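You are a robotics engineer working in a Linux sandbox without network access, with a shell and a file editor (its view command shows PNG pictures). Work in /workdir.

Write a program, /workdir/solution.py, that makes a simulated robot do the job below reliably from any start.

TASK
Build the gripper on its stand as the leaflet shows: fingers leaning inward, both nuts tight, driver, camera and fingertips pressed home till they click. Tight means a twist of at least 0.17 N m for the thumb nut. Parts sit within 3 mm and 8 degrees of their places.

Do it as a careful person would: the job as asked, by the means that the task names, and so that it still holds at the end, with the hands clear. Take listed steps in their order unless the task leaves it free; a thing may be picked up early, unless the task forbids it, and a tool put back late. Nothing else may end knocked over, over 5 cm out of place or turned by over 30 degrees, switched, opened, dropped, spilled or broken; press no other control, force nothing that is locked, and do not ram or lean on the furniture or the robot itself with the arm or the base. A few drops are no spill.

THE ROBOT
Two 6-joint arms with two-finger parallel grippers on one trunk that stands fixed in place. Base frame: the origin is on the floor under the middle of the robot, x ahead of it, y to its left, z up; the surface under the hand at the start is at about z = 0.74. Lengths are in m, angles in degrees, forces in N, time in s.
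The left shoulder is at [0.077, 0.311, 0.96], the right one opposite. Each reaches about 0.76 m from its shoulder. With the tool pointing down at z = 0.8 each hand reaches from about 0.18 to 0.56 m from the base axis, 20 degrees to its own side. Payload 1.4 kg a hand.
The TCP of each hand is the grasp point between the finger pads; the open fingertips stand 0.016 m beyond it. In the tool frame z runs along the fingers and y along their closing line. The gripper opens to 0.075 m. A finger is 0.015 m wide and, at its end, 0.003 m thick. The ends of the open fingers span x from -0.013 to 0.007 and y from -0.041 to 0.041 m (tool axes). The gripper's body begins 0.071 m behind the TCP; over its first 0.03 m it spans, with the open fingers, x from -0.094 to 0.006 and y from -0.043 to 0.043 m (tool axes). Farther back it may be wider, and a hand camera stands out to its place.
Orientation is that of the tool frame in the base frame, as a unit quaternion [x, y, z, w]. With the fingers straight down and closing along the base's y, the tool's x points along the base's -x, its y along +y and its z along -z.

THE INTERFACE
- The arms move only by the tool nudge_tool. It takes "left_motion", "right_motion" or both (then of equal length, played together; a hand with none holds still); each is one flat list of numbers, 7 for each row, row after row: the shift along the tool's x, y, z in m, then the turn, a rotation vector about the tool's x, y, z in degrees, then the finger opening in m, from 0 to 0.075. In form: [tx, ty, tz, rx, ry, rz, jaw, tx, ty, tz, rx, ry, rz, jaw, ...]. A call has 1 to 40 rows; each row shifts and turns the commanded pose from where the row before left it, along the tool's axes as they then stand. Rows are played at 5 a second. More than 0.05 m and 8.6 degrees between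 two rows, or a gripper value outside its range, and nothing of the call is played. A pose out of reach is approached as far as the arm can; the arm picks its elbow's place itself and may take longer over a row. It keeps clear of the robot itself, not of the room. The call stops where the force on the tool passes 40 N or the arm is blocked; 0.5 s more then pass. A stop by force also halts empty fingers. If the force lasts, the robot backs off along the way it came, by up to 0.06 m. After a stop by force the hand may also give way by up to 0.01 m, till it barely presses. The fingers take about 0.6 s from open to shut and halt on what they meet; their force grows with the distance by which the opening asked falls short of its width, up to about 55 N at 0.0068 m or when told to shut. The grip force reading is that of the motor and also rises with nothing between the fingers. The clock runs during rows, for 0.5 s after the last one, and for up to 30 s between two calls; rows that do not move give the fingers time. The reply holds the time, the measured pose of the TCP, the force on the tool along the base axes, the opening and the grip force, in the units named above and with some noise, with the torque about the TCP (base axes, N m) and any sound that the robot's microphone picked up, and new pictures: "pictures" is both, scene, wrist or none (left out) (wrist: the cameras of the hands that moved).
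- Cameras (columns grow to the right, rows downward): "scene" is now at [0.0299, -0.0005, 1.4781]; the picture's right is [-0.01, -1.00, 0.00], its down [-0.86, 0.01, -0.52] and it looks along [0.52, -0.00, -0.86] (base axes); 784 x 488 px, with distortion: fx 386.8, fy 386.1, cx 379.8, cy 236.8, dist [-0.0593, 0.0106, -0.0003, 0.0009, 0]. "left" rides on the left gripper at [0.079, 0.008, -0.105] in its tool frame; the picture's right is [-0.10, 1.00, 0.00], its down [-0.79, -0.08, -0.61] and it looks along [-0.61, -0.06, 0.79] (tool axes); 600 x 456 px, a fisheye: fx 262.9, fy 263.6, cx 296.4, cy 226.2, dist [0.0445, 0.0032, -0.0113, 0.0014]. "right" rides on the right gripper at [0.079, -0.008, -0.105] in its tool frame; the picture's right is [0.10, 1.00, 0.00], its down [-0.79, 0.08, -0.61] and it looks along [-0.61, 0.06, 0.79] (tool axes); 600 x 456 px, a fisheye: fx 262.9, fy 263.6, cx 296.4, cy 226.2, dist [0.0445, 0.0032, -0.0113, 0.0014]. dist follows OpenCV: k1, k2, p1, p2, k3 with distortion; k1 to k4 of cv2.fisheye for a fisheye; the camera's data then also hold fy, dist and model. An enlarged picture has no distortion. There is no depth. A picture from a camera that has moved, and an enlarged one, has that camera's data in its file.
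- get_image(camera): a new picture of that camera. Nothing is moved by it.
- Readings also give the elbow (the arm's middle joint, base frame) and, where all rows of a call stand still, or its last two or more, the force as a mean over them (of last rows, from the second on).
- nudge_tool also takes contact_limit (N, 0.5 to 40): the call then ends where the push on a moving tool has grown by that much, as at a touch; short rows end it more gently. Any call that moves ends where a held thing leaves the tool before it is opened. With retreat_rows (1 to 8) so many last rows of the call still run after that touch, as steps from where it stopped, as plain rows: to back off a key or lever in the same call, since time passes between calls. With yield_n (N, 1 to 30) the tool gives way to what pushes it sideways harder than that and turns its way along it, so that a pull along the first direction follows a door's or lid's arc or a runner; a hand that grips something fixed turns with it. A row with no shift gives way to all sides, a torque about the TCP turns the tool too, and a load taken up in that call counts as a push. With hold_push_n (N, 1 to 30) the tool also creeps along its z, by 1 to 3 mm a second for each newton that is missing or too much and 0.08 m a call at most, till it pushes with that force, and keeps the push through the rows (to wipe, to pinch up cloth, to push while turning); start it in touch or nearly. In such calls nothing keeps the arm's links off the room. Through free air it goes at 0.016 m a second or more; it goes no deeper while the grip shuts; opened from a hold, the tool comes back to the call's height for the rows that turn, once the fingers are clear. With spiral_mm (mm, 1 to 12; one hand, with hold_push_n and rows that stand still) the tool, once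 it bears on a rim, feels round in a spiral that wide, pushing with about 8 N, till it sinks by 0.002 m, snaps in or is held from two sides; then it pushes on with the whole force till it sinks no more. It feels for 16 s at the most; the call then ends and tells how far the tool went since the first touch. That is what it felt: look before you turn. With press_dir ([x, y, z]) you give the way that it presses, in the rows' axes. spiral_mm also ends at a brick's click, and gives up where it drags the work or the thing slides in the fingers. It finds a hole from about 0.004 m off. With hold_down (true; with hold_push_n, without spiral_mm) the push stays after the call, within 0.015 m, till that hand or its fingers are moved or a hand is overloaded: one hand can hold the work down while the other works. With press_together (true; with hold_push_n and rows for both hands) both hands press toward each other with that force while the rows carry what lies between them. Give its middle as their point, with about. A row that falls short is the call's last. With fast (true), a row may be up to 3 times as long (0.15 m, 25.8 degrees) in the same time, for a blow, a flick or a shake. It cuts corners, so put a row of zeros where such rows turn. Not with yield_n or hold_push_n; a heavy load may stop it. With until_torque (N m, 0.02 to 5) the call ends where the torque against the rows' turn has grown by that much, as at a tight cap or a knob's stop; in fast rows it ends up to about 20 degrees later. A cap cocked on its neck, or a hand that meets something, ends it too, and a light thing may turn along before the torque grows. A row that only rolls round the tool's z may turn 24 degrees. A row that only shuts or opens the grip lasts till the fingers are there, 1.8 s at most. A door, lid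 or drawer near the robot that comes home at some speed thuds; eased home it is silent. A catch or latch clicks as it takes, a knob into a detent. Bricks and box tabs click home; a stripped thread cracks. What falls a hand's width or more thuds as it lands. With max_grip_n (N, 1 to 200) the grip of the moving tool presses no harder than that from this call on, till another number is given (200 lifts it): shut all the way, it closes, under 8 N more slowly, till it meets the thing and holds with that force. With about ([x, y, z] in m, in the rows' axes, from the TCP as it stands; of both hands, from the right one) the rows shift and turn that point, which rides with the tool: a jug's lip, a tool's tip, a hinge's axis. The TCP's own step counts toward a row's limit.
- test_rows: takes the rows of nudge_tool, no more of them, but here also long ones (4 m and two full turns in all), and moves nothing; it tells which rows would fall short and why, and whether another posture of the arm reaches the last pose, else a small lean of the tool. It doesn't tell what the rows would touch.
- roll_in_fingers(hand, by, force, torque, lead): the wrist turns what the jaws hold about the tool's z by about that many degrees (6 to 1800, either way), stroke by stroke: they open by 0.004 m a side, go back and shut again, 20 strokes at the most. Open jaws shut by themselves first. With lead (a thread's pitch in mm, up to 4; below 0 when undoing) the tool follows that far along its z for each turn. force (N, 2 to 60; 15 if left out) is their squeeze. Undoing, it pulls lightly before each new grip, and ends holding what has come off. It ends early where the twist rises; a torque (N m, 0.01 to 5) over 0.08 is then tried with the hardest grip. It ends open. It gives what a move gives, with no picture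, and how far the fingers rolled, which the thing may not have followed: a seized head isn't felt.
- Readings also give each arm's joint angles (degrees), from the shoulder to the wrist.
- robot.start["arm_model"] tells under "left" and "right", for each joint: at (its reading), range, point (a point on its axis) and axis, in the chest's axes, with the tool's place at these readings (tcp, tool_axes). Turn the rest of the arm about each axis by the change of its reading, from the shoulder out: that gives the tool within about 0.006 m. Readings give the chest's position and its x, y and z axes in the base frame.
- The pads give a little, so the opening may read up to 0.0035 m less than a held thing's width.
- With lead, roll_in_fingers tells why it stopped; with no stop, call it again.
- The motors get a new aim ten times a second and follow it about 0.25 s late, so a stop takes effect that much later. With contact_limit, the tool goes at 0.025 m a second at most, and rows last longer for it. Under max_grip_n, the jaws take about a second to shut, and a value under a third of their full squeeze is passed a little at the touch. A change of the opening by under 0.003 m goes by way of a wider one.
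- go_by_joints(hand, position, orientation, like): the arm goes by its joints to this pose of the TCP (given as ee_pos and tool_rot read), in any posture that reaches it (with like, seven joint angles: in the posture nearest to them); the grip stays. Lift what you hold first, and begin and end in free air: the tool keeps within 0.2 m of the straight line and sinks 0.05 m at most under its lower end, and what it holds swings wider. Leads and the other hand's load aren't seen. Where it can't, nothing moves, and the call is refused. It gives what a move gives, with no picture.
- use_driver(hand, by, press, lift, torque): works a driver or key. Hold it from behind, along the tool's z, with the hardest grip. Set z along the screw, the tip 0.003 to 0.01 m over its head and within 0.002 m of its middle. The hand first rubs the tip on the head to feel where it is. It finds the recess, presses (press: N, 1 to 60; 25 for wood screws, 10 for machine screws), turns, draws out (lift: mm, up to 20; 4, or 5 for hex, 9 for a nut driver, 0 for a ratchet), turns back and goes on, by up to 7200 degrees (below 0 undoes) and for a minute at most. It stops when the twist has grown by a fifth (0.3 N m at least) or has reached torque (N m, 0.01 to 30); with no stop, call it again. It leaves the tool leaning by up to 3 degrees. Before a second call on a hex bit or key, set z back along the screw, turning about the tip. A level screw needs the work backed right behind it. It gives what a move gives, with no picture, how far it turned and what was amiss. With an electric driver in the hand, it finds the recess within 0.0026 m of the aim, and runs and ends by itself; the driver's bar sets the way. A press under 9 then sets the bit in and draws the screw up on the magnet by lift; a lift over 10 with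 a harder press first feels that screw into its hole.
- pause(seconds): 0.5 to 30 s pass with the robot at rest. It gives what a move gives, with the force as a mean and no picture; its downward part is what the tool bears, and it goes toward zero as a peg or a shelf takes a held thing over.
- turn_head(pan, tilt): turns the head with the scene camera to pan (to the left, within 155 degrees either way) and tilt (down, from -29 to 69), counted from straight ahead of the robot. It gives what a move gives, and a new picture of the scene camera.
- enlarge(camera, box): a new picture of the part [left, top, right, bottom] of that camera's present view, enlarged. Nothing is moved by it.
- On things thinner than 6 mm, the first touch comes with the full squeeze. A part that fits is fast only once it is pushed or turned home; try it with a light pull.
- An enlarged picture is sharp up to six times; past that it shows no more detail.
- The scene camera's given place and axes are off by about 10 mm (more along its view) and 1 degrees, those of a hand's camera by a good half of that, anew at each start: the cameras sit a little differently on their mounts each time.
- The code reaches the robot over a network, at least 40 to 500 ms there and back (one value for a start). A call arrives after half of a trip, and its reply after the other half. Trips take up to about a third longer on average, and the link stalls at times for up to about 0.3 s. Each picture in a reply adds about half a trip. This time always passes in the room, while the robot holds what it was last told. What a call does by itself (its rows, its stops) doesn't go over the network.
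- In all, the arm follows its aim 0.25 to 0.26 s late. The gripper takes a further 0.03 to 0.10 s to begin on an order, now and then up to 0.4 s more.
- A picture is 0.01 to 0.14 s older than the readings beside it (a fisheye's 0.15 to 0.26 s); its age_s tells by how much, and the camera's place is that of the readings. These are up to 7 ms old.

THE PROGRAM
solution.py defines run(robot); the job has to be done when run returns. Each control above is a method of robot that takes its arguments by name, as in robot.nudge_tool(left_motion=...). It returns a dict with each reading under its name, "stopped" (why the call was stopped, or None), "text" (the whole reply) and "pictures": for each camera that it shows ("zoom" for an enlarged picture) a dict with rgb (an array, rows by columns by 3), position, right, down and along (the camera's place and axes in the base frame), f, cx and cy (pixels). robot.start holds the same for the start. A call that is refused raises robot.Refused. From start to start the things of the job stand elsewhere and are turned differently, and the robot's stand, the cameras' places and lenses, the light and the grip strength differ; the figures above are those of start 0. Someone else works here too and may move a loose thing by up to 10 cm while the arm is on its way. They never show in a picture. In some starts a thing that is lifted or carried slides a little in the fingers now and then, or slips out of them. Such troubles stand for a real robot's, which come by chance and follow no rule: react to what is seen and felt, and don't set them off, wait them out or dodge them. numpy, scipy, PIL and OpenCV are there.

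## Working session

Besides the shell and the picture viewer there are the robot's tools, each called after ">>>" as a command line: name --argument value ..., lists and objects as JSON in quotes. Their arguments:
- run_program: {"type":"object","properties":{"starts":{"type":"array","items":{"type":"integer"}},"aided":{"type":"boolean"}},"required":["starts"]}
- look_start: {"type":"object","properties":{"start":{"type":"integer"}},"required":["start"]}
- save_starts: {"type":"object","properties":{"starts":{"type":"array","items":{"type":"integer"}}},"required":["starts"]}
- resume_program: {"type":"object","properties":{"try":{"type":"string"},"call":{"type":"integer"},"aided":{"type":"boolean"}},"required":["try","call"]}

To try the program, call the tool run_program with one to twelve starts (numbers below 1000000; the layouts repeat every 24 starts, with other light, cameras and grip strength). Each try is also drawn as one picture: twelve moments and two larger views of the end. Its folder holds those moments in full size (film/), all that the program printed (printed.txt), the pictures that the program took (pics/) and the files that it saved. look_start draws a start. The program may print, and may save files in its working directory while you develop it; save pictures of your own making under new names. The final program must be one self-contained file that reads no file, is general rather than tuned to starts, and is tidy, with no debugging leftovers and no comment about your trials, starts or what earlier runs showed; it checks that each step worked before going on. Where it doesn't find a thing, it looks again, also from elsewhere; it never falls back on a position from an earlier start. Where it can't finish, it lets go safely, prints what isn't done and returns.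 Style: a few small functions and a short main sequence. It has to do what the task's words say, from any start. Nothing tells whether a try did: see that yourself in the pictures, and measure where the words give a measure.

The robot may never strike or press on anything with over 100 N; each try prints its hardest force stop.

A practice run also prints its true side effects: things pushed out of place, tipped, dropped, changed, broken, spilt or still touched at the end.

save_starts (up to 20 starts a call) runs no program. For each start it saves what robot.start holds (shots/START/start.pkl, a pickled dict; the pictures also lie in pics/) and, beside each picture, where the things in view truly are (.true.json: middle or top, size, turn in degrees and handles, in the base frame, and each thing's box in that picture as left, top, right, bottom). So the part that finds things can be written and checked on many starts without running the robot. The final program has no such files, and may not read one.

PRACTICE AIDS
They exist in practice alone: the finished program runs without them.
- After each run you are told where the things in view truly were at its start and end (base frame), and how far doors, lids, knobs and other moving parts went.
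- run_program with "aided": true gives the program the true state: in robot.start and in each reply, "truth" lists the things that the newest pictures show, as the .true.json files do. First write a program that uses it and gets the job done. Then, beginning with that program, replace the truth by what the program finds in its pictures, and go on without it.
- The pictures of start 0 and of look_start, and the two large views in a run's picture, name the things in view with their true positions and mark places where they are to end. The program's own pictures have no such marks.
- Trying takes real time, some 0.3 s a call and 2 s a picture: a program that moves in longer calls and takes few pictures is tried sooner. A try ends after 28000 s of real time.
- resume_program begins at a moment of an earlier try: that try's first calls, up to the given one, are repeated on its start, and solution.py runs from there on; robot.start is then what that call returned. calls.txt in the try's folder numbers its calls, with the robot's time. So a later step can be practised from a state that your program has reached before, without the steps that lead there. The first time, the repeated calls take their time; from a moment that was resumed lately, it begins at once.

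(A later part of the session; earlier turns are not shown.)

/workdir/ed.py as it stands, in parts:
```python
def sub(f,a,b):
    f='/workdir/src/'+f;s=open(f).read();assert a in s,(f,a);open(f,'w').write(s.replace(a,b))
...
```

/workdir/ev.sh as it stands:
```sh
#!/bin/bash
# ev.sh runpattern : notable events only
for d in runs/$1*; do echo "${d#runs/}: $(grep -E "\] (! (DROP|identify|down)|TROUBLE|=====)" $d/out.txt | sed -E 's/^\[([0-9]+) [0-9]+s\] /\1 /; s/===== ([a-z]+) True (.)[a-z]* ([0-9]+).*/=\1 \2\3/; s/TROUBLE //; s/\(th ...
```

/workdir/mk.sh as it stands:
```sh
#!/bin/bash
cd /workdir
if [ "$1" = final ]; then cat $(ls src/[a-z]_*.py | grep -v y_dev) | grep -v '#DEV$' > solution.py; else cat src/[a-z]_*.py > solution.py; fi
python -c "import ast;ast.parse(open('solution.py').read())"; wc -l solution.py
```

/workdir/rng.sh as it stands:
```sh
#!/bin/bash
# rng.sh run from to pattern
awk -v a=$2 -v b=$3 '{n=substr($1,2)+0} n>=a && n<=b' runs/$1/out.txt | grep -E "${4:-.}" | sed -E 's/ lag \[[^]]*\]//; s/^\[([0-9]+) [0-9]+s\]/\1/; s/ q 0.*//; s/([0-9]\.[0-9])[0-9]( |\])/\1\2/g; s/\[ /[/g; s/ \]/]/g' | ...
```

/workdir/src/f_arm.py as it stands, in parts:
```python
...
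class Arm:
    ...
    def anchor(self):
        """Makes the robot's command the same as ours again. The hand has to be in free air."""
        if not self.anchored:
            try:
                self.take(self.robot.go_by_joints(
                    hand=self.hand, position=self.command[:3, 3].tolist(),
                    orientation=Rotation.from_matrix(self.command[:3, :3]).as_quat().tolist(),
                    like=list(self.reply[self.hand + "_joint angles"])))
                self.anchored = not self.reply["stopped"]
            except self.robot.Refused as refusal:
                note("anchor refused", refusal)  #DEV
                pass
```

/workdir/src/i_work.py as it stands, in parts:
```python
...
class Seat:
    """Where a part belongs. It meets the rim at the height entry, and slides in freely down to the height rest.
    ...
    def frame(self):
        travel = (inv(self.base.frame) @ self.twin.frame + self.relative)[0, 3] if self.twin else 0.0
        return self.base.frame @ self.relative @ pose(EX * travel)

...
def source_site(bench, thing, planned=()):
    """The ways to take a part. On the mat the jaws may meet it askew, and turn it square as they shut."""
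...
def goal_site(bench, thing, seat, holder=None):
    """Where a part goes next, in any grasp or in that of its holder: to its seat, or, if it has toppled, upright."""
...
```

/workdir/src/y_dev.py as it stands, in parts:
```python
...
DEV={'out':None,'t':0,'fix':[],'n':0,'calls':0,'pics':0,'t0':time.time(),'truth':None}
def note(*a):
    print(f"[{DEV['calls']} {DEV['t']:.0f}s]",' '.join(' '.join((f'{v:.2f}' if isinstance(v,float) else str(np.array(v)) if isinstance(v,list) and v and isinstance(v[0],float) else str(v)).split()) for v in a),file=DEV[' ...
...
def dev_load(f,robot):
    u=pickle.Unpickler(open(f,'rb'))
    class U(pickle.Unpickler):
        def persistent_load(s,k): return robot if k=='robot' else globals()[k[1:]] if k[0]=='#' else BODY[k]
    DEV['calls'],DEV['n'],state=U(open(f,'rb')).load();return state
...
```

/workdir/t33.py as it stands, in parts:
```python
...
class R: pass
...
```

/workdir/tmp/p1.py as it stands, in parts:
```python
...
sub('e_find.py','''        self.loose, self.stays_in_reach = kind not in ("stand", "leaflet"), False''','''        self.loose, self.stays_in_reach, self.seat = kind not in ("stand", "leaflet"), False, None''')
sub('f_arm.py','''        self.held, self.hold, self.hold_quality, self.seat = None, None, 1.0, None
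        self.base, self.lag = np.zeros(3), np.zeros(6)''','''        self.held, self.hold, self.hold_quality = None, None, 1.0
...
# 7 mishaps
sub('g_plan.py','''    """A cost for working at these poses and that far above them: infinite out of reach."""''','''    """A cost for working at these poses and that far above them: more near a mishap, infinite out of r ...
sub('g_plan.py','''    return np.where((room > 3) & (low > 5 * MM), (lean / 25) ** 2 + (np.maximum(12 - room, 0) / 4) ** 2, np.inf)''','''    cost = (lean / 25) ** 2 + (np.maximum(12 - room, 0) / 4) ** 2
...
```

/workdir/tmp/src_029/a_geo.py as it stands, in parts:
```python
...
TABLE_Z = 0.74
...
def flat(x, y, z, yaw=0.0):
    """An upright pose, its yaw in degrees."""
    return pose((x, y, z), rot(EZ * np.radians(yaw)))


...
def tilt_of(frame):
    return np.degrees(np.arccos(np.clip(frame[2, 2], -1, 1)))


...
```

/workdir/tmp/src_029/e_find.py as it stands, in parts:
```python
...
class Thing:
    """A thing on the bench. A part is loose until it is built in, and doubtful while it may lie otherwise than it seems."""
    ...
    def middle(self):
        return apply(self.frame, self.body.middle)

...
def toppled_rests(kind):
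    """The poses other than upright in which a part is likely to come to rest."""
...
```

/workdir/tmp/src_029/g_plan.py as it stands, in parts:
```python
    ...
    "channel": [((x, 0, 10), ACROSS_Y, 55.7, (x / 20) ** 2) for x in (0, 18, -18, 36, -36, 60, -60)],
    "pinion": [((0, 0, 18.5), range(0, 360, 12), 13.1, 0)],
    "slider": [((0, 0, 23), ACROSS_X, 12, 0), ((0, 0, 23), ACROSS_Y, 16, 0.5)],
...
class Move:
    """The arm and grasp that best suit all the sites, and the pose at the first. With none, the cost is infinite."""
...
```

```bash
cd /workdir && N=60 W=150 ./rng.sh 030_start76 452 560 "=====|put|TROUBLE|>>|down|hold|SEAT"; N=20 W=170 ./rng.sh 030_start73 524 548 "=====|put|TROUBLE|>>|down|hold|SEAT"
```

```text
452 ===== finger True left 0 [-2. 0. 32.] 21.2 1.2 skew 0.00
455 hold [1.9 -0.1 -0.7 0.3 0.0 -0.0] -0.90
458 put 0 [-1.7 0. 27.6] [-0.1 0.6 0.4] b 61 F [0.6 -0.4 2.5]
460 put 1 [0.2 1.2 17.5] [0.3 0.1 0.0] b 64 F [-0.4 -1.2 1.5]
462 put 1 [-1.2 -0.0 15.2] [-0.0 -0.0 0.1] b 65 F [2. -0.4 1.6]
464 put 1 [1.8 1.0 17.6] [0.1 -0.2 -0.0] b 64 F [-2.8 -0.5 1.6]
466 put 1 [0.6 -3.4 15.6] [0.7 1.1 -0.3] b 64 F [2.9 -0.5 1.9]
468 put 1 [-0.7 0.8 19.0] [0.1 -0.3 -0.2] b 66 F [0.5 -0.6 2.]
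470 put 2 [0.1 0.5 14.1] [0.0 -0.1 -0.2] b 66 F [0.7 0. 7.3]
472 put 3 [0.2 0.8 14.1] [0.2 -0.1 -0.5] b 66 F [-4.8 -0.9 8.1]
474 put 3 [0.4 1.0 14.2] [0.3 0.0 -0.5] b 66 F [-6.4 -0.9 6.5]
477 put 1 [-2.4 -1.9 15.7] [-0.1 0.4 0.0] b 66 F [0.9 -0.5 0.6]
479 put 1 [2.6 1.9 19.2] [0.1 -0.6 0.0] b 65 F [-0.9 -0.7 2.6]
481 put 1 [-1.0 0.1 16.4] [0.2 -0.0 -0.] b 66 F [2.5 0.5 1.5]
483 put 2 [-0.8 0.3 14.2] [0.0 -0.0 -0.2] b 66 F [-2.6 -0.2 6.7]
485 put 3 [-0.6 0.7 14.1] [-0.2 -0.0 -0.6] b 66 F [-6.5 -1.3 7.2]
487 put 3 [-0.4 1.3 14.1] [-0.3 -0.2 -0.5] b 67 F [-5.8 -1.8 7.6]
490 put 1 [0.9 1.1 16.7] [-0.1 -0.0 0.0] b 65 F [0.6 -0.8 1.4]
492 put 1 [-0.9 -0.0 18.8] [0.1 0.1 -0.0] b 65 F [0.4 -0.2 2.4]
494 put 2 [-1.4 0.1 14.1] [0.0 0.2 -0.0] b 66 F [3.3 -1.2 9.7]
496 put 3 [-1.4 0.8 14.1] [-0.1 -0.2 -0.4] b 67 F [-0.6 -1.4 10.8]
498 put 3 [-1.3 1.3 14.1] [-0.1 -0.1 -0.4] b 67 F [-6. -0.9 8.6]
501 put 1 [1.3 -2.6 15.3] [0.8 0.7 -0.0] b 65 F [-0.2 -1.8 2.3]
503 put 1 [-1.1 2.3 18.3] [-0.0 -0.0 0.1] b 67 F [0.2 -2.1 1.8]
505 put 1 [-0.8 0.7 17.8] [-0.0 -0.0 -0.3] b 67 F [-0.6 -0.5 3.1]
507 put 2 [-1.3 0.9 14.1] [-0.0 0.0 -0.3] b 68 F [1.2 0.2 8.3]
509 put 3 [-1.1 1.1 14.0] [0.0 -0.1 -0.5] b 68 F [-5.4 -0.9 9.9]
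511 put 3 [-1. 1.5 14.0] [-0.0 -0.1 -0.5] b 68 F [-5.6 -1.8 10.4]
512 TROUBLE the finger does not go into its seat
513 ! down finger [500. 316.] 0
522 ===== finger True left 10 [-12. 0. 63.5] 8.0 1.2 skew 0.00
525 hold [1.7 -0.3 -1. 0.0 -0.0 -0.1] -1.00
528 put 0 [-2.0 1.6 24.0] [0.0 -0.0 0.6] b 66 F [7.1 0.6 1.3]
530 put 1 [1.0 -0.5 21.9] [0.1 -0.4 0.2] b 66 F [0.2 -0.2 1.8]
532 put 1 [1.4 -0.0 15.9] [-0.0 -0.0 -0.1] b 66 F [1. 0.2 1.7]
534 put 1 [-2.0 0.3 13.1] [0.2 0.5 -0.2] b 67 F [-4.4 -1.6 -2.3]
536 put 1 [0.8 0.5 18.7] [-0.0 -0.1 -0.0] b 66 F [-5.7 -0.8 -1.4]
538 put 2 [0.4 0.5 12.6] [-0.0 -0.2 -0.0] b 67 F [0.5 0.2 2.8]
539 put 2 [-0.1 0.1 9.2] [-0.1 -0.1 -0.0] b 68 F [-0.1 0. 2.7]
541 put 2 [0.1 0.4 1.2] [-0.0 -0.0 -0.0] b 69 F [-0.7 -0.1 2.8]
543 SEAT [0.3 -0.1 0.6] [-1.6 -1.2 0.2] b 65 F [0.5 0.5 -3.2]
549 ===== finger True left 18 [-12. 0. 63.5] 8.0 1.9 skew 0.00
553 hold [-0.4 -0.0 -1.5 0.4 0.2 0.5] -1.20
556 put 0 [0.5 2.0 28.2] [0.3 -0.2 0.4] b 84 F [1.4 -0.3 2.5]
558 put 1 [-2.5 -2.0 16.7] [0.2 0.2 0.0] b 86 F [-0.1 -1.2 2.2]
560 put 1 [-0.8 -0.3 16.5] [-0.0 0.0 0.0] b 86 F [0.2 -0.2 2.6]
524 ===== fingertip True right 26 [0. 0. 14.] 15.0 2.2 skew 0.00
528 hold [-0.8 0.0 -1.5 0.1 -0.0 -0.1] -0.70
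531 put 0 [-3.3 -0.5 25.5] [0.5 0.7 0.5] b 55 F [1.5 0.1 1.]
533 put 1 [0.6 1.2 15.9] [-0.0 0.5 0.1] b 56 F [2. 0.5 1.8]
535 put 1 [-0.7 -0.1 15.9] [-0.0 0.5 -0.2] b 57 F [-5.1 -3.4 -1.4]
537 put 2 [2.2 0.2 10.5] [-0.0 -0.1 -0.3] b 59 F [3.2 2.9 2.2]
539 put 2 [4.9 0.7 5.5] [-0.0 -0.8 -0.2] b 60 F [2.4 2.8 4.8]
540 put 5 [5.1 0.0 5.0] [-0.1 -1.0 -0.3] b 60 F [2.4 1.9 5.1]
541 put 4 [5.3 1.0 5.3] [-0.1 -1.0 -0.2] b 60 F [2.4 1.9 5.1]
542 >> nudge_tool ['stopped in row 3 (right hand): the force on the tool passed its limit at 40 N (the readings are from after the stop); the commanded pose is now the me
542 TROUBLE stopped in row 3 (right hand): the force on the tool passed its limit at 40 N (the readings are from after the stop); the commanded pose is now the measured o
543 put 5 [4.1 2.0 4.7] [0.1 -1.0 -0.0] b 61 F [4.1 3.7 6.3]
544 put 4 [4.2 1.9 5.1] [0.0 -1.1 0.] b 61 F [4.1 3.7 6.3]
545 put 5 [2.6 0.8 4.5] [0.6 -1.3 0.0] b 62 F [2.6 4.4 7.6]
546 put 4 [2.8 1.3 4.8] [0.5 -1.3 -0.0] b 62 F [2.6 4.4 7.6]
547 put 5 [1.1 0.9 3.4] [0.3 -1.4 -0.1] b 63 F [4.1 5.1 8.3]
548 put 4 [1.2 0.8 3.5] [0.4 -1.4 -0.0] b 63 F [4.1 5.1 8.3]
```

```bash
cd /workdir && python - <<'E'
exec(open('ed.py').read())
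sub('g_plan.py','''range(0, 360, 12), 13.1, 0)],''','''range(0, 360, 12), 13.1, 0), ((0, 0, 4.5), range(0, 360, 18), 23.2, 1.6)],''')
sub('f_arm.py','''            except self.robot.Refused as refusal:
                note("anchor refused", refusal)  #DEV
                pass''','''            except self.robot.Refused:
                self.anchored = False''')
E
cat t31.py | head -30
```

```text
exec(open('lib.py').read());exec(open('src/z_main.py').read())
class R: pass
bench,built=dev_load('runs/025_start42/ck_3_91.pkl',R())
rng=np.random.default_rng(1)
for k in KIT:
    if k=='cover': continue
    bench.things=[t for t in bench.things if not t.loose]
    seat=Seat(k,bench.stand,np.eye(4))
    for r in toppled_rests(k):
        bench.things=[t for t in bench.things if not t.loose]
        th=Thing(k,flat(rng.uniform(.35,.55),rng.uniform(.1,.3),TABLE_Z,rng.uniform(0,360))@r);bench.things.append(th)
        t=time.time()
        src,goal=source_site(bench,th),goal_site(bench,th,seat);d,f,g=Move(goal,src),Move(src),Move(goal)
        print(k,r[2,:3].round(1),len(src.grasps),'direct %.1f'%d.cost,'pick',round(tilt_of(-th.frame@d.grasp.tool)),'lay',round(tilt_of(-d.frame@d.grasp.tool)),'tilt',round(tilt_of(d.frame)),'first %.1f goal %.1f'%(f.cost,g.cost),'t %.0f'%(time.time()-t),flush=True)
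```

```bash
cd /workdir && cat > t39.py <<'E'
exec(open('t33.py').read().split("if __name__")[0])
bench,built=dev_load(glob.glob('runs/030_start65/ck_3_*')[0],R())
rng=np.random.default_rng(1)
for k in ('pinion','nut'):
    seat=Seat(k,bench.stand,np.eye(4))
    for r in toppled_rests(k):
      for rep in range(4):
        bench.things=[t for t in bench.things if not t.loose]
        th=Thing(k,flat(rng.uniform(.35,.62),rng.uniform(-.35,-.1),TABLE_Z,rng.uniform(0,360))@r);bench.things.append(th)
        t=time.time()
        src,goal=source_site(bench,th),goal_site(bench,th,seat);d,f,g=Move(goal,src),Move(src),Move(goal)
        print(k,r[2,:3].round(1),th.middle[:2],len(src.grasps),'direct %.1f'%d.cost,'w',d.grasp.width,'pick',round(tilt_of(-th.frame@d.grasp.tool)),'lay',round(tilt_of(-d.frame@d.grasp.tool)),'tilt',round(tilt_of(d.frame)),'first %.1f goal %.1f'%(f.cost,g.cost),'t %.0f'%(time.time()-t),flush=True)
E
python t39.py
```

```text
pinion [-0.8  0.6 -0.3] [ 0.49 -0.11] 80 direct inf w 0.0131 pick 58 lay 138 tilt 30 first 0.0 goal 1.1 t 1
pinion [-0.8  0.6 -0.3] [ 0.61 -0.27] 80 direct 10.5 w 0.0131 pick 32 lay 48 tilt 30 first 1.7 goal 1.1 t 1
pinion [-0.8  0.6 -0.3] [ 0.57 -0.25] 80 direct 9.8 w 0.0131 pick 44 lay 36 tilt 30 first 0.1 goal 1.1 t 1
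pinion [-0.8  0.6 -0.3] [ 0.36 -0.16] 80 direct 9.8 w 0.0131 pick 44 lay 36 tilt 30 first 0.0 goal 1.1 t 1
pinion [ 0.  0. -1.] [ 0.44 -0.15] 1012 direct 10.7 w 0.0232 pick 48 lay 32 tilt 100 first 0.0 goal 0.9 t 10
pinion [ 0.  0. -1.] [ 0.47 -0.32] 989 direct 10.7 w 0.0232 pick 48 lay 32 tilt 100 first 0.0 goal 0.9 t 10
pinion [ 0.  0. -1.] [ 0.4  -0.28] 1012 direct 10.7 w 0.0232 pick 48 lay 32 tilt 100 first 0.0 goal 0.9 t 10
pinion [ 0.  0. -1.] [ 0.43 -0.23] 1012 direct 10.7 w 0.0232 pick 48 lay 32 tilt 100 first 0.0 goal 0.9 t 9
nut [ 0.6 -0.1  0.8] [ 0.61 -0.17] 80 direct inf w 0.0237 pick 56 lay 94 tilt 3 first 0.5 goal 0.0 t 1
nut [ 0.6 -0.1  0.8] [ 0.42 -0.31] 80 direct 0.8 w 0.0237 pick 29 lay 11 tilt 3 first 0.0 goal 0.0 t 1
nut [ 0.6 -0.1  0.8] [ 0.49 -0.32] 80 direct 1.0 w 0.0237 pick 3 lay 41 tilt 3 first 0.0 goal 0.0 t 1
nut [ 0.6 -0.1  0.8] [ 0.56 -0.2 ] 80 direct 0.8 w 0.0237 pick 29 lay 11 tilt 3 first 0.2 goal 0.0 t 1
nut [-0.9  0.5  0. ] [ 0.36 -0.22] 38 direct 5.8 w 0.0237 pick 48 lay 32 tilt 10 first 0.0 goal 0.6 t 0
nut [-0.9  0.5  0. ] [ 0.37 -0.19] 38 direct 5.8 w 0.0237 pick 48 lay 32 tilt 10 first 0.0 goal 0.6 t 0
nut [-0.9  0.5  0. ] [ 0.51 -0.28] 38 direct 6.5 w 0.0237 pick 36 lay 44 tilt 10 first 0.0 goal 0.6 t 0
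nut [-0.9  0.5  0. ] [ 0.49 -0.22] 38 direct 5.8 w 0.0237 pick 48 lay 32 tilt 10 first 0.0 goal 0.6 t 0
nut [ 0.  0. -1.] [ 0.39 -0.15] 488 direct 9.9 w 0.0237 pick 42 lay 38 tilt 100 first 0.0 goal 0.9 t 5
nut [ 0.  0. -1.] [ 0.56 -0.3 ] 488 direct 9.9 w 0.0237 pick 42 lay 38 tilt 100 first 0.1 goal 0.9 t 5
nut [ 0.  0. -1.] [ 0.4  -0.33] 488 direct 9.9 w 0.0237 pick 42 lay 38 tilt 100 first 0.0 goal 0.9 t 5
nut [ 0.  0. -1.] [ 0.58 -0.13] 477 direct 9.9 w 0.0237 pick 42 lay 38 tilt 100 first 0.4 goal 0.9 t 5
```

```bash
cd /workdir && grep -n "^DROP" src/y_dev.py && ./mk.sh
```

```text
77:DROP=0
2186 solution.py
```

>>> run_program --starts '[72,96,90,84,85,86,87,88,91,93,94,95]' --aided true

```text
start 72: the program ran to its end; ended at 2054 s after 775 calls; force stops 0; side effects: none; picture: runs/031_start72/film.png
truly, at the start (base frame, m): gear motor middle [0.664, 0.273, 0.772], turned 158.0 degrees; guide channel middle [0.423, 0.511, 0.748], turned -128.0 degrees; pinion middle [0.714, 0.276, 0.751], turned 86.0 degrees; slotted cover middle [0.408, -0.27, 0.744], turned -122.0 degrees; toothed slider middle [0.416, -0.042, 0.757], turned -105.0 degrees; gripper finger middle [0.626, 0.002, 0.774], turned -11.0 degrees; toothed slider middle [0.414, 0.276, 0.757], turned -69.0 degrees; gripper finger middle [0.548, -0.194, 0.774], turned 81.0 degrees; motor driver middle [0.778, 0.337, 0.756], turned -62.0 degrees; thumb nut middle [0.305, -0.227, 0.747], turned -98.0 degrees; rubber fingertip middle [0.325, -0.056, 0.753], turned -108.0 degrees; thumb nut middle [0.354, 0.169, 0.747], turned 103.0 degrees; rubber fingertip middle [0.474, -0.152, 0.753], turned -136.0 degrees; palm camera middle [0.613, 0.176, 0.754], turned 26.0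 degrees
truly, at the end (base frame, m): gear motor middle [0.535, 0.05, 0.798], turned 169.0 degrees; guide channel middle [0.535, 0.05, 0.818], turned 90.0 degrees; pinion middle [0.535, 0.05, 0.826], turned 9.0 degrees; slotted cover middle [0.535, 0.05, 0.83], turned -90.0 degrees; toothed slider middle [0.535, 0.067, 0.833], turned 89.0 degrees; gripper finger middle [0.536, 0.019, 0.87], turned -91.0 degrees; toothed slider middle [0.535, 0.032, 0.833], turned -91.0 degrees; gripper finger middle [0.537, 0.08, 0.87], turned 89.0 degrees; motor driver middle [0.535, 0.087, 0.783], turned -90.0 degrees; thumb nut middle [0.535, 0.116, 0.841], turned -133.0 degrees; rubber fingertip middle [0.539, 0.069, 0.903], turned -92.0 degrees; thumb nut middle [0.535, -0.016, 0.841], turned 73.0 degrees; rubber fingertip middle [0.536, 0.029, 0.903], turned -91.0 degrees; palm camera middle [0.489, 0.05, 0.799], turned 90.0 degrees
trouble: the pinion is not where it was
trouble: the hand does not get round the finger
The gripper is built.

start 96: the program ran to its end; ended at 2366 s after 885 calls; force stops 0; side effects: none; picture: runs/031_start96/film.png
truly, at the start (base frame, m): gear motor middle [0.664, 0.273, 0.772], turned 158.0 degrees; guide channel middle [0.423, 0.511, 0.748], turned -128.0 degrees; pinion middle [0.714, 0.276, 0.751], turned 86.0 degrees; slotted cover middle [0.408, -0.27, 0.744], turned -122.0 degrees; toothed slider middle [0.416, -0.042, 0.757], turned -105.0 degrees; gripper finger middle [0.626, 0.002, 0.774], turned -11.0 degrees; toothed slider middle [0.414, 0.276, 0.757], turned -69.0 degrees; gripper finger middle [0.548, -0.194, 0.774], turned 81.0 degrees; motor driver middle [0.778, 0.337, 0.756], turned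 -62.0 degrees; thumb nut middle [0.305, -0.227, 0.747], turned -98.0 degrees; rubber fingertip middle [0.325, -0.055, 0.753], turned -108.0 degrees; thumb nut middle [0.354, 0.17, 0.747], turned 103.0 degrees; rubber fingertip middle [0.474, -0.152, 0.753], turned -136.0 degrees; palm camera middle [0.613, 0.176, 0.754], turned 26.0 degrees
truly, at the end (base frame, m): gear motor middle [0.535, 0.05, 0.798], turned 80.0 degrees; guide channel middle [0.535, 0.05, 0.818], turned 90.0 degrees; pinion middle [0.535, 0.05, 0.826], turned 118.0 degrees; slotted cover middle [0.535, 0.05, 0.83], turned -90.0 degrees; toothed slider middle [0.536, 0.068, 0.833], turned 89.0 degrees; gripper finger middle [0.535, 0.02, 0.87], turned -91.0 degrees; toothed slider middle [0.535, 0.033, 0.833], turned -91.0 degrees; gripper finger middle [0.536, 0.081, 0.87], turned 89.0 degrees; motor driver middle [0.535, 0.087, 0.783], turned -90.0 degrees; thumb nut middle [0.535, 0.116, 0.841], turned -140.0 degrees; rubber fingertip middle [0.536, 0.07, 0.903], turned -92.0 degrees; thumb nut middle [0.535, -0.016, 0.841], turned 44.0 degrees; rubber fingertip middle [0.535, 0.03, 0.903], turned -93.0 degrees; palm camera middle [0.489, 0.05, 0.799], turned 90.0 degrees
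trouble: the driver does not go into its seat
trouble: the cover slipped out of the fingers
The gripper is built.

start 90: the program ran to its end; ended at 2150 s after 721 calls; force stops 0; side effects: none; picture: runs/031_start90/film.png
truly, at the start (base frame, m): gear motor middle [0.329, 0.197, 0.772], turned 44.0 degrees; guide channel middle [0.537, 0.081, 0.748], turned 175.0 degrees; pinion middle [0.618, -0.184, 0.751], turned -103.0 degrees; slotted cover middle [0.409, -0.305, 0.744], turned -74.0 degrees; toothed slider middle [0.356, 0.12, 0.757], turned 7.0 degrees; gripper finger middle [0.497, -0.316, 0.774], turned -177.0 degrees; toothed slider middle [0.358, -0.067, 0.757], turned -79.0 degrees; gripper finger middle [0.412, -0.146, 0.774], turned -89.0 degrees; motor driver middle [0.422, 0.043, 0.756], turned -24.0 degrees; thumb nut middle [0.544, -0.264, 0.747], turned 161.0 degrees; rubber fingertip middle [0.475, -0.511, 0.753], turned 57.0 degrees; thumb nut middle [0.309, -0.263, 0.747], turned -93.0 degrees; rubber fingertip middle [0.473, -0.416, 0.753], turned 167.0 degrees; palm camera middle [0.452, 0.21, 0.754], turned -34.0 degrees
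truly, at the end (base frame, m): gear motor middle [0.535, -0.1, 0.798], turned 15.0 degrees; guide channel middle [0.535, -0.1, 0.818], turned -90.0 degrees; pinion middle [0.535, -0.1, 0.826], turned -171.0 degrees; slotted cover middle [0.535, -0.1, 0.83], turned 90.0 degrees; gripper finger middle [0.536, -0.069, 0.87], turned 90.0 degrees; toothed slider middle [0.535, -0.117, 0.833], turned -91.0 degrees; gripper finger middle [0.534, -0.13, 0.87], turned -91.0 degrees; motor driver middle [0.535, -0.063, 0.783], turned 90.0 degrees; thumb nut middle [0.535, -0.166, 0.841], turned 161.0 degrees; rubber fingertip middle [0.536, -0.079, 0.903], turned 89.0 degrees; thumb nut middle [0.535, -0.034, 0.841], turned -56.0 degrees; rubber fingertip middle [0.534, -0.12, 0.903], turned -92.0 degrees; palm camera middle [0.489, -0.1, 0.799], turned -90.0 degrees
trouble: the arm fell short of its way
trouble: the finger is not where it was
The gripper is built.

start 84: the program ran to its end; ended at 1840 s after 648 calls; force stops 0; side effects: none; picture: runs/031_start84/film.png
truly, at the start (base frame, m): gear motor middle [0.592, -0.006, 0.772], turned -17.0 degrees; guide channel middle [0.335, 0.337, 0.748], turned -105.0 degrees; pinion middle [0.349, 0.124, 0.751], turned -9.0 degrees; slotted cover middle [0.365, -0.242, 0.744], turned 89.0 degrees; toothed slider middle [0.436, 0.202, 0.757], turned -176.0 degrees; gripper finger middle [0.525, -0.409, 0.774], turned 104.0 degrees; toothed slider middle [0.481, 0.311, 0.757], turned 48.0 degrees; gripper finger middle [0.447, -0.296, 0.774], turned 115.0 degrees; motor driver middle [0.306, 0.193, 0.756], turned -27.0 degrees; thumb nut middle [0.396, 0.103, 0.747], turned 52.0 degrees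; rubber fingertip middle [0.514, -0.324, 0.753], turned -63.0 degrees; thumb nut middle [0.377, -0.1, 0.747], turned 120.0 degrees; rubber fingertip middle [0.493, -0.201, 0.753], turned 110.0 degrees; palm camera middle [0.484, 0.093, 0.754], turned -107.0 degrees
truly, at the end (base frame, m): gear motor middle [0.485, -0.05, 0.798], turned 29.0 degrees; guide channel middle [0.485, -0.05, 0.818], turned 90.0 degrees; pinion middle [0.485, -0.05, 0.826], turned -173.0 degrees; slotted cover middle [0.484, -0.05, 0.83], turned 90.0 degrees; toothed slider middle [0.485, -0.068, 0.833], turned -90.0 degrees; gripper finger middle [0.486, -0.018, 0.87], turned 90.0 degrees; gripper finger middle [0.485, -0.081, 0.87], turned -90.0 degrees; motor driver middle [0.485, -0.013, 0.783], turned -90.0 degrees; thumb nut middle [0.485, 0.016, 0.841], turned 51.0 degrees; rubber fingertip middle [0.486, -0.028, 0.903], turned -91.0 degrees; thumb nut middle [0.485, -0.116, 0.841], turned -85.0 degrees; rubber fingertip middle [0.485, -0.071, 0.903], turned 89.0 degrees; palm camera middle [0.439, -0.05, 0.799], turned -90.0 degrees
The gripper is built.

start 85: the program ran to its end; ended at 1734 s after 621 calls; force stops 0; side effects: none; picture: runs/031_start85/film.png
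truly, at the start (base frame, m): gear motor middle [0.269, 0.117, 0.772], turned 75.0 degrees; guide channel middle [0.257, 0.243, 0.748], turned 51.0 degrees; pinion middle [0.533, -0.077, 0.751], turned 151.0 degrees; slotted cover middle [0.43, -0.412, 0.744], turned -178.0 degrees; toothed slider middle [0.272, -0.078, 0.757], turned 85.0 degrees; gripper finger middle [0.294, -0.242, 0.774], turned -153.0 degrees; toothed slider middle [0.578, 0.175, 0.757], turned 175.0 degrees; gripper finger middle [0.412, -0.3, 0.774], turned 120.0 degrees; motor driver middle [0.488, 0.114, 0.756], turned 29.0 degrees; thumb nut middle [0.348, -0.534, 0.747], turned 49.0 degrees; rubber fingertip middle [0.508, -0.252, 0.753], turned -12.0 degrees; thumb nut middle [0.233, -0.311, 0.747], turned 138.0 degrees; rubber fingertip middle [0.303, -0.334, 0.753], turned 151.0 degrees; palm camera middle [0.404, 0.282, 0.754], turned -49.0 degrees
truly, at the end (base frame, m): gear motor middle [0.435, -0.099, 0.798], turned 64.0 degrees; guide channel middle [0.435, -0.1, 0.818], turned 90.0 degrees; pinion middle [0.435, -0.1, 0.826], turned -168.0 degrees; slotted cover middle [0.434, -0.1, 0.83], turned -90.0 degrees; toothed slider middle [0.434, -0.117, 0.833], turned -90.0 degrees; gripper finger middle [0.436, -0.069, 0.87], turned 90.0 degrees; gripper finger middle [0.435, -0.131, 0.87], turned -90.0 degrees; motor driver middle [0.435, -0.063, 0.783], turned -90.0 degrees; thumb nut middle [0.435, -0.166, 0.841], turned -69.0 degrees; rubber fingertip middle [0.435, -0.121, 0.903], turned 89.0 degrees; thumb nut middle [0.435, -0.034, 0.841], turned -68.0 degrees; rubber fingertip middle [0.436, -0.079, 0.904], turned 90.0 degrees; palm camera middle [0.389, -0.1,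 0.799], turned -90.0 degrees
The gripper is built.

start 86: the program ran to its end; ended at 1794 s after 595 calls; force stops 0; side effects: none; picture: runs/031_start86/film.png
truly, at the start (base frame, m): gear motor middle [0.38, 0.124, 0.772], turned 174.0 degrees; guide channel middle [0.512, 0.445, 0.748], turned 85.0 degrees; pinion middle [0.326, 0.165, 0.751], turned -132.0 degrees; slotted cover middle [0.317, -0.324, 0.744], turned 74.0 degrees; toothed slider middle [0.319, 0.285, 0.757], turned 109.0 degrees; gripper finger middle [0.372, -0.195, 0.774], turned 81.0 degrees; toothed slider middle [0.403, 0.539, 0.757], turned -15.0 degrees; gripper finger middle [0.525, -0.169, 0.774], turned 83.0 degrees; motor driver middle [0.311, -0.021, 0.756], turned -86.0 degrees; thumb nut middle [0.592, -0.202, 0.747], turned 15.0 degrees; rubber fingertip middle [0.458, -0.066, 0.753], turned 146.0 degrees; thumb nut middle [0.568, 0.08, 0.747], turned -21.0 degrees; rubber fingertip middle [0.391, -0.255, 0.753], turned 23.0 degrees; palm camera middle [0.454, 0.259, 0.754], turned -45.0 degrees
truly, at the end (base frame, m): gear motor middle [0.485, 0.05, 0.798], turned 116.0 degrees; guide channel middle [0.485, 0.05, 0.818], turned -90.0 degrees; pinion middle [0.485, 0.05, 0.826], turned -24.0 degrees; slotted cover middle [0.485, 0.05, 0.83], turned 90.0 degrees; toothed slider middle [0.486, 0.067, 0.833], turned 90.0 degrees; gripper finger middle [0.484, 0.02, 0.87], turned -90.0 degrees; toothed slider middle [0.485, 0.033, 0.833], turned -90.0 degrees; gripper finger middle [0.486, 0.08, 0.87], turned 90.0 degrees; motor driver middle [0.485, 0.087, 0.783], turned -90.0 degrees; thumb nut middle [0.485, -0.016, 0.841], turned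 9.0 degrees; rubber fingertip middle [0.486, 0.07, 0.903], turned -91.0 degrees; thumb nut middle [0.485, 0.116, 0.841], turned -62.0 degrees; rubber fingertip middle [0.484, 0.03, 0.903], turned 90.0 degrees; palm camera middle [0.439, 0.05, 0.799], turned -90.0 degrees
trouble: the channel is not where it was
The gripper is built.

start 87: the program ran to its end; ended at 6258 s after 2433 calls; force stops 0; side effects: none; picture: runs/031_start87/film.png
truly, at the start (base frame, m): gear motor middle [0.409, 0.206, 0.772], turned 122.0 degrees; guide channel middle [0.326, 0.416, 0.748], turned -35.0 degrees; pinion middle [0.493, 0.204, 0.751], turned -78.0 degrees; slotted cover middle [0.343, -0.245, 0.744], turned 168.0 degrees; toothed slider middle [0.333, 0.048, 0.757], turned 179.0 degrees; gripper finger middle [0.532, -0.335, 0.774], turned -23.0 degrees; toothed slider middle [0.547, 0.428, 0.757], turned 155.0 degrees; gripper finger middle [0.433, -0.161, 0.774], turned 39.0 degrees; motor driver middle [0.346, 0.125, 0.756], turned -16.0 degrees; thumb nut middle [0.618, 0.066, 0.747], turned -71.0 degrees; rubber fingertip middle [0.306, -0.04, 0.753], turned -80.0 degrees; thumb nut middle [0.555, -0.402, 0.747], turned -60.0 degrees; rubber fingertip middle [0.483, -0.095, 0.753], turned 57.0 degrees; palm camera middle [0.463, 0.272, 0.754], turned 114.0 degrees
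truly, at the end (base frame, m): gear motor middle [0.485, 0.05, 0.798], turned 63.0 degrees; guide channel middle [0.485, 0.05, 0.818], turned -90.0 degrees; pinion middle [0.485, 0.05, 0.826], turned -95.0 degrees; slotted cover middle [0.485, 0.051, 0.83], turned 90.0 degrees; gripper finger middle [0.486, 0.015, 0.87], turned -90.0 degrees; toothed slider middle [0.485, 0.074, 0.833], turned 90.0 degrees; gripper finger middle [0.485, 0.089, 0.87], turned 91.0 degrees; motor driver middle [0.485, 0.087, 0.783], turned -90.0 degrees; thumb nut middle [0.485, 0.116, 0.841], turned -154.0 degrees; rubber fingertip middle [0.486, 0.025, 0.903], turned -90.0 degrees; thumb nut middle [0.485, -0.016, 0.841], turned -56.0 degrees; rubber fingertip middle [0.485, 0.08, 0.903], turned 91.0 degrees; palm camera middle [0.463, 0.272, 0.754], turned 114.0 degrees
trouble: the channel is not where it was
trouble: the fingertip does not stay in its seat
trouble: the fingertip does not stay in its seat
trouble: the fingertip does not stay in its seat
trouble: the fingertip does not stay in its seat
trouble: the fingertip does not stay in its seat
trouble: the fingertip does not stay in its seat
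trouble: the fingertip does not stay in its seat
trouble: the fingertip does not stay in its seat
Given up, as the fingertip does not stay in its seat. Not done: fingertip, camera, centring.

start 88: the program ran to its end; ended at 2053 s after 653 calls; force stops 0; side effects: grippers parts bin was pushed out of place; picture: runs/031_start88/film.png
truly, at the start (base frame, m): gear motor middle [0.541, 0.453, 0.772], turned 91.0 degrees; guide channel middle [0.336, 0.371, 0.748], turned -86.0 degrees; pinion middle [0.501, -0.126, 0.751], turned 89.0 degrees; slotted cover middle [0.408, -0.463, 0.744], turned -48.0 degrees; toothed slider middle [0.287, 0.001, 0.757], turned 1.0 degrees; gripper finger middle [0.526, -0.23, 0.774], turned 157.0 degrees; toothed slider middle [0.334, 0.121, 0.757], turned 22.0 degrees; gripper finger middle [0.691, -0.311, 0.774], turned -34.0 degrees; motor driver middle [0.577, 0.042, 0.756], turned -39.0 degrees; thumb nut middle [0.307, -0.149, 0.747], turned 110.0 degrees; rubber fingertip middle [0.613, 0.151, 0.753], turned 177.0 degrees; thumb nut middle [0.556, -0.306, 0.747], turned 10.0 degrees; rubber fingertip middle [0.351, -0.156, 0.753], turned -91.0 degrees; palm camera middle [0.361, -0.013, 0.754], turned 29.0 degrees
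truly, at the end (base frame, m): gear motor middle [0.485, 0.0, 0.798], turned 44.0 degrees; guide channel middle [0.485, 0.0, 0.818], turned 90.0 degrees; pinion middle [0.485, 0.0, 0.826], turned 41.0 degrees; slotted cover middle [0.485, 0.001, 0.83], turned 90.0 degrees; toothed slider middle [0.485, -0.025, 0.833], turned -91.0 degrees; gripper finger middle [0.613, 0.084, 0.749], turned -2.0 degrees; toothed slider middle [0.485, 0.023, 0.833], turned 88.0 degrees; gripper finger middle [0.486, 0.039, 0.87], turned 89.0 degrees; motor driver middle [0.485, 0.037, 0.783], turned -91.0 degrees; thumb nut middle [0.485, -0.066, 0.841], turned -163.0 degrees; rubber fingertip middle [0.484, 0.022, 0.847], turned -86.0 degrees; thumb nut middle [0.485, 0.066, 0.841], turned 31.0 degrees; rubber fingertip middle [0.495, -0.026, 0.842], turned 122.0 degrees; palm camera middle [0.361, -0.013, 0.754], turned 29.0 degrees
trouble: the grip missed the fingertip
trouble: the grip missed the fingertip
trouble: the fingertip is not where it was
trouble: the fingertip is not to be seen in its seat
trouble: no fingertip is in sight and within reach
trouble: no fingertip is in sight and within reach
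trouble: no fingertip is in sight and within reach
trouble: no fingertip is in sight and within reach
Given up, as no fingertip is in sight and within reach. Not done: fingertip, fingertip, camera, centring.

start 91: the program ran to its end; ended at 1846 s after 620 calls; force stops 0; side effects: none; picture: runs/031_start91/film.png
truly, at the start (base frame, m): gear motor middle [0.468, -0.275, 0.772], turned -162.0 degrees; guide channel middle [0.441, 0.099, 0.748], turned -90.0 degrees; pinion middle [0.554, 0.174, 0.751], turned -115.0 degrees; slotted cover middle [0.337, -0.17, 0.744], turned 123.0 degrees; toothed slider middle [0.337, 0.004, 0.757], turned 154.0 degrees; gripper finger middle [0.625, -0.264, 0.774], turned -25.0 degrees; toothed slider middle [0.336, 0.119, 0.757], turned -169.0 degrees; gripper finger middle [0.512, -0.413, 0.774], turned -26.0 degrees; motor driver middle [0.586, -0.206, 0.756], turned 69.0 degrees; thumb nut middle [0.525, -0.281, 0.747], turned 126.0 degrees; rubber fingertip middle [0.577, 0.049, 0.753], turned 54.0 degrees; thumb nut middle [0.446, -0.444, 0.747], turned 82.0 degrees; rubber fingertip middle [0.413, -0.294, 0.753], turned -156.0 degrees; palm camera middle [0.46, 0.283, 0.754], turned -111.0 degrees
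truly, at the end (base frame, m): gear motor middle [0.485, -0.099, 0.798], turned 126.0 degrees; guide channel middle [0.485, -0.099, 0.818], turned -90.0 degrees; pinion middle [0.486, -0.1, 0.826], turned -99.0 degrees; slotted cover middle [0.485, -0.099, 0.83], turned 90.0 degrees; gripper finger middle [0.486, -0.069, 0.87], turned 90.0 degrees; toothed slider middle [0.485, -0.118, 0.833], turned -90.0 degrees; gripper finger middle [0.486, -0.131, 0.87], turned -90.0 degrees; motor driver middle [0.485, -0.063, 0.783], turned 90.0 degrees; thumb nut middle [0.485, -0.166, 0.841], turned 40.0 degrees; rubber fingertip middle [0.486, -0.08, 0.903], turned -91.0 degrees; thumb nut middle [0.485, -0.034, 0.841], turned 98.0 degrees; rubber fingertip middle [0.486, -0.12, 0.904], turned -91.0 degrees; palm camera middle [0.439, -0.1, 0.799], turned -91.0 degrees
trouble: the slider is not where it was
The gripper is built.

start 93: the program ran to its end; ended at 1751 s after 642 calls; force stops 0; side effects: none; picture: runs/031_start93/film.png
truly, at the start (base frame, m): gear motor middle [0.35, 0.393, 0.772], turned -89.0 degrees; guide channel middle [0.348, 0.498, 0.748], turned -147.0 degrees; pinion middle [0.344, 0.124, 0.751], turned 131.0 degrees; slotted cover middle [0.342, -0.226, 0.744], turned -61.0 degrees; toothed slider middle [0.521, 0.252, 0.757], turned 105.0 degrees; gripper finger middle [0.633, -0.106, 0.774], turned -103.0 degrees; toothed slider middle [0.416, 0.214, 0.757], turned -41.0 degrees; gripper finger middle [0.529, -0.316, 0.774], turned -36.0 degrees; motor driver middle [0.59, 0.33, 0.756], turned -41.0 degrees; thumb nut middle [0.574, 0.065, 0.747], turned 60.0 degrees; rubber fingertip middle [0.299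, -0.066, 0.753], turned -155.0 degrees; thumb nut middle [0.573, -0.014, 0.747], turned 95.0 degrees; rubber fingertip middle [0.288, 0.061, 0.753], turned -126.0 degrees; palm camera middle [0.315, 0.268, 0.754], turned 15.0 degrees
truly, at the end (base frame, m): gear motor middle [0.435, 0.05, 0.798], turned -178.0 degrees; guide channel middle [0.435, 0.05, 0.818], turned 90.0 degrees; pinion middle [0.435, 0.05, 0.826], turned 156.0 degrees; slotted cover middle [0.435, 0.05, 0.83], turned 90.0 degrees; toothed slider middle [0.435, 0.067, 0.833], turned 89.0 degrees; gripper finger middle [0.436, 0.081, 0.87], turned 89.0 degrees; toothed slider middle [0.435, 0.032, 0.833], turned -91.0 degrees; gripper finger middle [0.435, 0.019, 0.87], turned -91.0 degrees; motor driver middle [0.435, 0.087, 0.783], turned -90.0 degrees; thumb nut middle [0.435, -0.016, 0.841], turned -29.0 degrees; rubber fingertip middle [0.435, 0.03, 0.904], turned -92.0 degrees; thumb nut middle [0.435, 0.116, 0.841], turned 103.0 degrees; rubber fingertip middle [0.435, 0.072, 0.903], turned -91.0 degrees; palm camera middle [0.389, 0.05, 0.799], turned 90.0 degrees
trouble: the fingertip is not where it was
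The gripper is built.

start 94: the program ran to its end; ended at 2066 s after 762 calls; force stops 0; side effects: none; picture: runs/031_start94/film.png
truly, at the start (base frame, m): gear motor middle [0.365, -0.12, 0.772], turned 166.0 degrees; guide channel middle [0.397, 0.36, 0.748], turned 6.0 degrees; pinion middle [0.561, 0.122, 0.751], turned -134.0 degrees; slotted cover middle [0.471, -0.422, 0.744], turned -88.0 degrees; toothed slider middle [0.609, 0.06, 0.757], turned -171.0 degrees; gripper finger middle [0.592, -0.011, 0.774], turned 174.0 degrees; toothed slider middle [0.435, 0.117, 0.757], turned -105.0 degrees; gripper finger middle [0.548, -0.208, 0.774], turned -103.0 degrees; motor driver middle [0.461, -0.188, 0.756], turned -56.0 degrees; thumb nut middle [0.267, 0.063, 0.747], turned -116.0 degrees; rubber fingertip middle [0.354, -0.403, 0.753], turned 28.0 degrees; thumb nut middle [0.653, -0.029, 0.747], turned 19.0 degrees; rubber fingertip middle [0.287, -0.174, 0.753], turned 154.0 degrees; palm camera middle [0.629, 0.121, 0.754], turned 175.0 degrees
truly, at the end (base frame, m): gear motor middle [0.486, -0.05, 0.798], turned -146.0 degrees; guide channel middle [0.485, -0.05, 0.818], turned -90.0 degrees; pinion middle [0.486, -0.051, 0.826], turned -173.0 degrees; slotted cover middle [0.485, -0.05, 0.83], turned 90.0 degrees; gripper finger middle [0.486, -0.02, 0.87], turned 90.0 degrees; toothed slider middle [0.485, -0.069, 0.833], turned -90.0 degrees; gripper finger middle [0.485, -0.082, 0.87], turned -90.0 degrees; motor driver middle [0.485, -0.013, 0.783], turned 90.0 degrees; thumb nut middle [0.485, -0.116, 0.841], turned 71.0 degrees; rubber fingertip middle [0.485, -0.072, 0.903], turned 89.0 degrees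; thumb nut middle [0.485, 0.016, 0.841], turned -109.0 degrees; rubber fingertip middle [0.486, -0.03, 0.903], turned -89.0 degrees; palm camera middle [0.439, -0.05, 0.799], turned -91.0 degrees
trouble: the slider does not go into its seat
The gripper is built.

start 95: the program ran to its end; ended at 2151 s after 736 calls; force stops 0; side effects: none; picture: runs/031_start95/film.png
truly, at the start (base frame, m): gear motor middle [0.281, 0.066, 0.772], turned -90.0 degrees; guide channel middle [0.414, 0.311, 0.748], turned -135.0 degrees; pinion middle [0.57, 0.208, 0.751], turned 30.0 degrees; slotted cover middle [0.378, -0.296, 0.744], turned -95.0 degrees; toothed slider middle [0.575, 0.011, 0.757], turned 167.0 degrees; gripper finger middle [0.471, -0.142, 0.774], turned 155.0 degrees; toothed slider middle [0.283, 0.467, 0.757], turned 33.0 degrees; gripper finger middle [0.546, -0.098, 0.774], turned 14.0 degrees; motor driver middle [0.461, 0.174, 0.756], turned 172.0 degrees; thumb nut middle [0.259, -0.051, 0.747], turned -81.0 degrees; rubber fingertip middle [0.554, -0.198, 0.753], turned 41.0 degrees; thumb nut middle [0.505, 0.006, 0.747], turned -146.0 degrees; rubber fingertip middle [0.529, -0.405, 0.753], turned -161.0 degrees; palm camera middle [0.271, 0.145, 0.754], turned -129.0 degrees
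truly, at the end (base frame, m): gear motor middle [0.435, 0.0, 0.798], turned -29.0 degrees; guide channel middle [0.435, 0.0, 0.818], turned 90.0 degrees; pinion middle [0.435, 0.0, 0.826], turned 15.0 degrees; slotted cover middle [0.435, 0.0, 0.83], turned -90.0 degrees; gripper finger middle [0.435, -0.03, 0.87], turned -90.0 degrees; toothed slider middle [0.435, -0.017, 0.833], turned -90.0 degrees; gripper finger middle [0.436, 0.031, 0.87], turned 89.0 degrees; motor driver middle [0.435, 0.037, 0.783], turned 90.0 degrees; thumb nut middle [0.435, -0.066, 0.841], turned -107.0 degrees; rubber fingertip middle [0.436, 0.022, 0.903], turned 88.0 degrees; thumb nut middle [0.435, 0.066, 0.841], turned -95.0 degrees; rubber fingertip middle [0.435, -0.02, 0.903], turned -92.0 degrees; palm camera middle [0.389, 0.0, 0.799], turned 91.0 degrees
trouble: the camera is not where it was
The gripper is built.
```

```bash
cd /workdir; ls runs/031_start88/ck_* runs/031_start87/ck_* | tr '\n' ' ' | sed 's#runs/031_start##g'; echo; grep -n "=====" runs/031_start88/out.txt | cut -c1-90 | tail -12; ./ev.sh 031 | grep "start88" | cut -c1-600
```

```text
87/ck_0_20.pkl 87/ck_10_496.pkl 87/ck_11_522.pkl 87/ck_12_554.pkl 87/ck_1_41.pkl 87/ck_2_56.pkl 87/ck_3_89.pkl 87/ck_4_112.pkl 87/ck_5_136.pkl 87/ck_6_170.pkl 87/ck_7_195.pkl 87/ck_8_345.pkl 87/ck_9_464.pkl 88/ck_0_20.pkl 88/ck_10_440.pkl 88/ck_11_464.pkl 88/ck_1_42.pkl 88/ck_2_61.pkl 88/ck_3_125.pkl 88/ck_4_147.pkl 88/ck_5_167.pkl 88/ck_6_193.pkl 88/ck_7_217.pkl 88/ck_8_342.pkl 88/ck_9_415.pkl 
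228:[148 408s] ===== slider True right 22 [ 0. 0. 23.] 12.00 0.38 skew 0.00
265:[171 470s] ===== slider True left 22 [ 0. 0. 23.] 12.00 0.44 skew 0.00
309:[196 538s] ===== cover True right 30 [0. 0. 8.] 56.00 2.79 skew 0.00
348:[220 607s] ===== nut True right 18 [ 0. 0. 10.5] 23.70 0.65 skew 0.00
428:[347 1030s] ===== nut True right 34 [ 0. 0. 10.5] 23.70 2.52 skew 0.00
485:[420 1360s] ===== finger True right 26 [-2. 0. 32.] 21.20 1.09 skew 0.00
525:[443 1427s] ===== finger True right 46 [-2. 0. 32.] 21.20 3.92 skew 0.00
567:[467 1498s] ===== fingertip True right 30 [ 0. 0. 14.] 15.00 3.79 skew 0.00
678:[525 1652s] ===== fingertip True right 42 [ 0. 0. 14.] 15.00 5.50 skew 0.00
701:[537 1698s] ===== fingertip True left 42 [ 0. 0. 14.] 15.00 6.37 skew 0.00
723:[548 1741s] ===== fingertip True right 50 [ 0. 0. 14.] 21.00 11.93 skew 0.00
740:[562 1792s] ===== fingertip True left 50 [ 0. 0. 14.] 21.00 15.29 skew 0.00
031_start88: 525 =fingertip r42;532 grip missed fingertip;537 =fingertip l42;543 grip missed fingertip;548 =fingertip r50;550 fingertip is not where it was;556 id 0.24 [735 560 752] [ 0. 0. -1.] [];562 =fingertip l50;599 fingertip is not to be seen in its seat;604 id 0.21 [752 528 752] [ 0. 0. -1.] [];611 no fingertip;
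```

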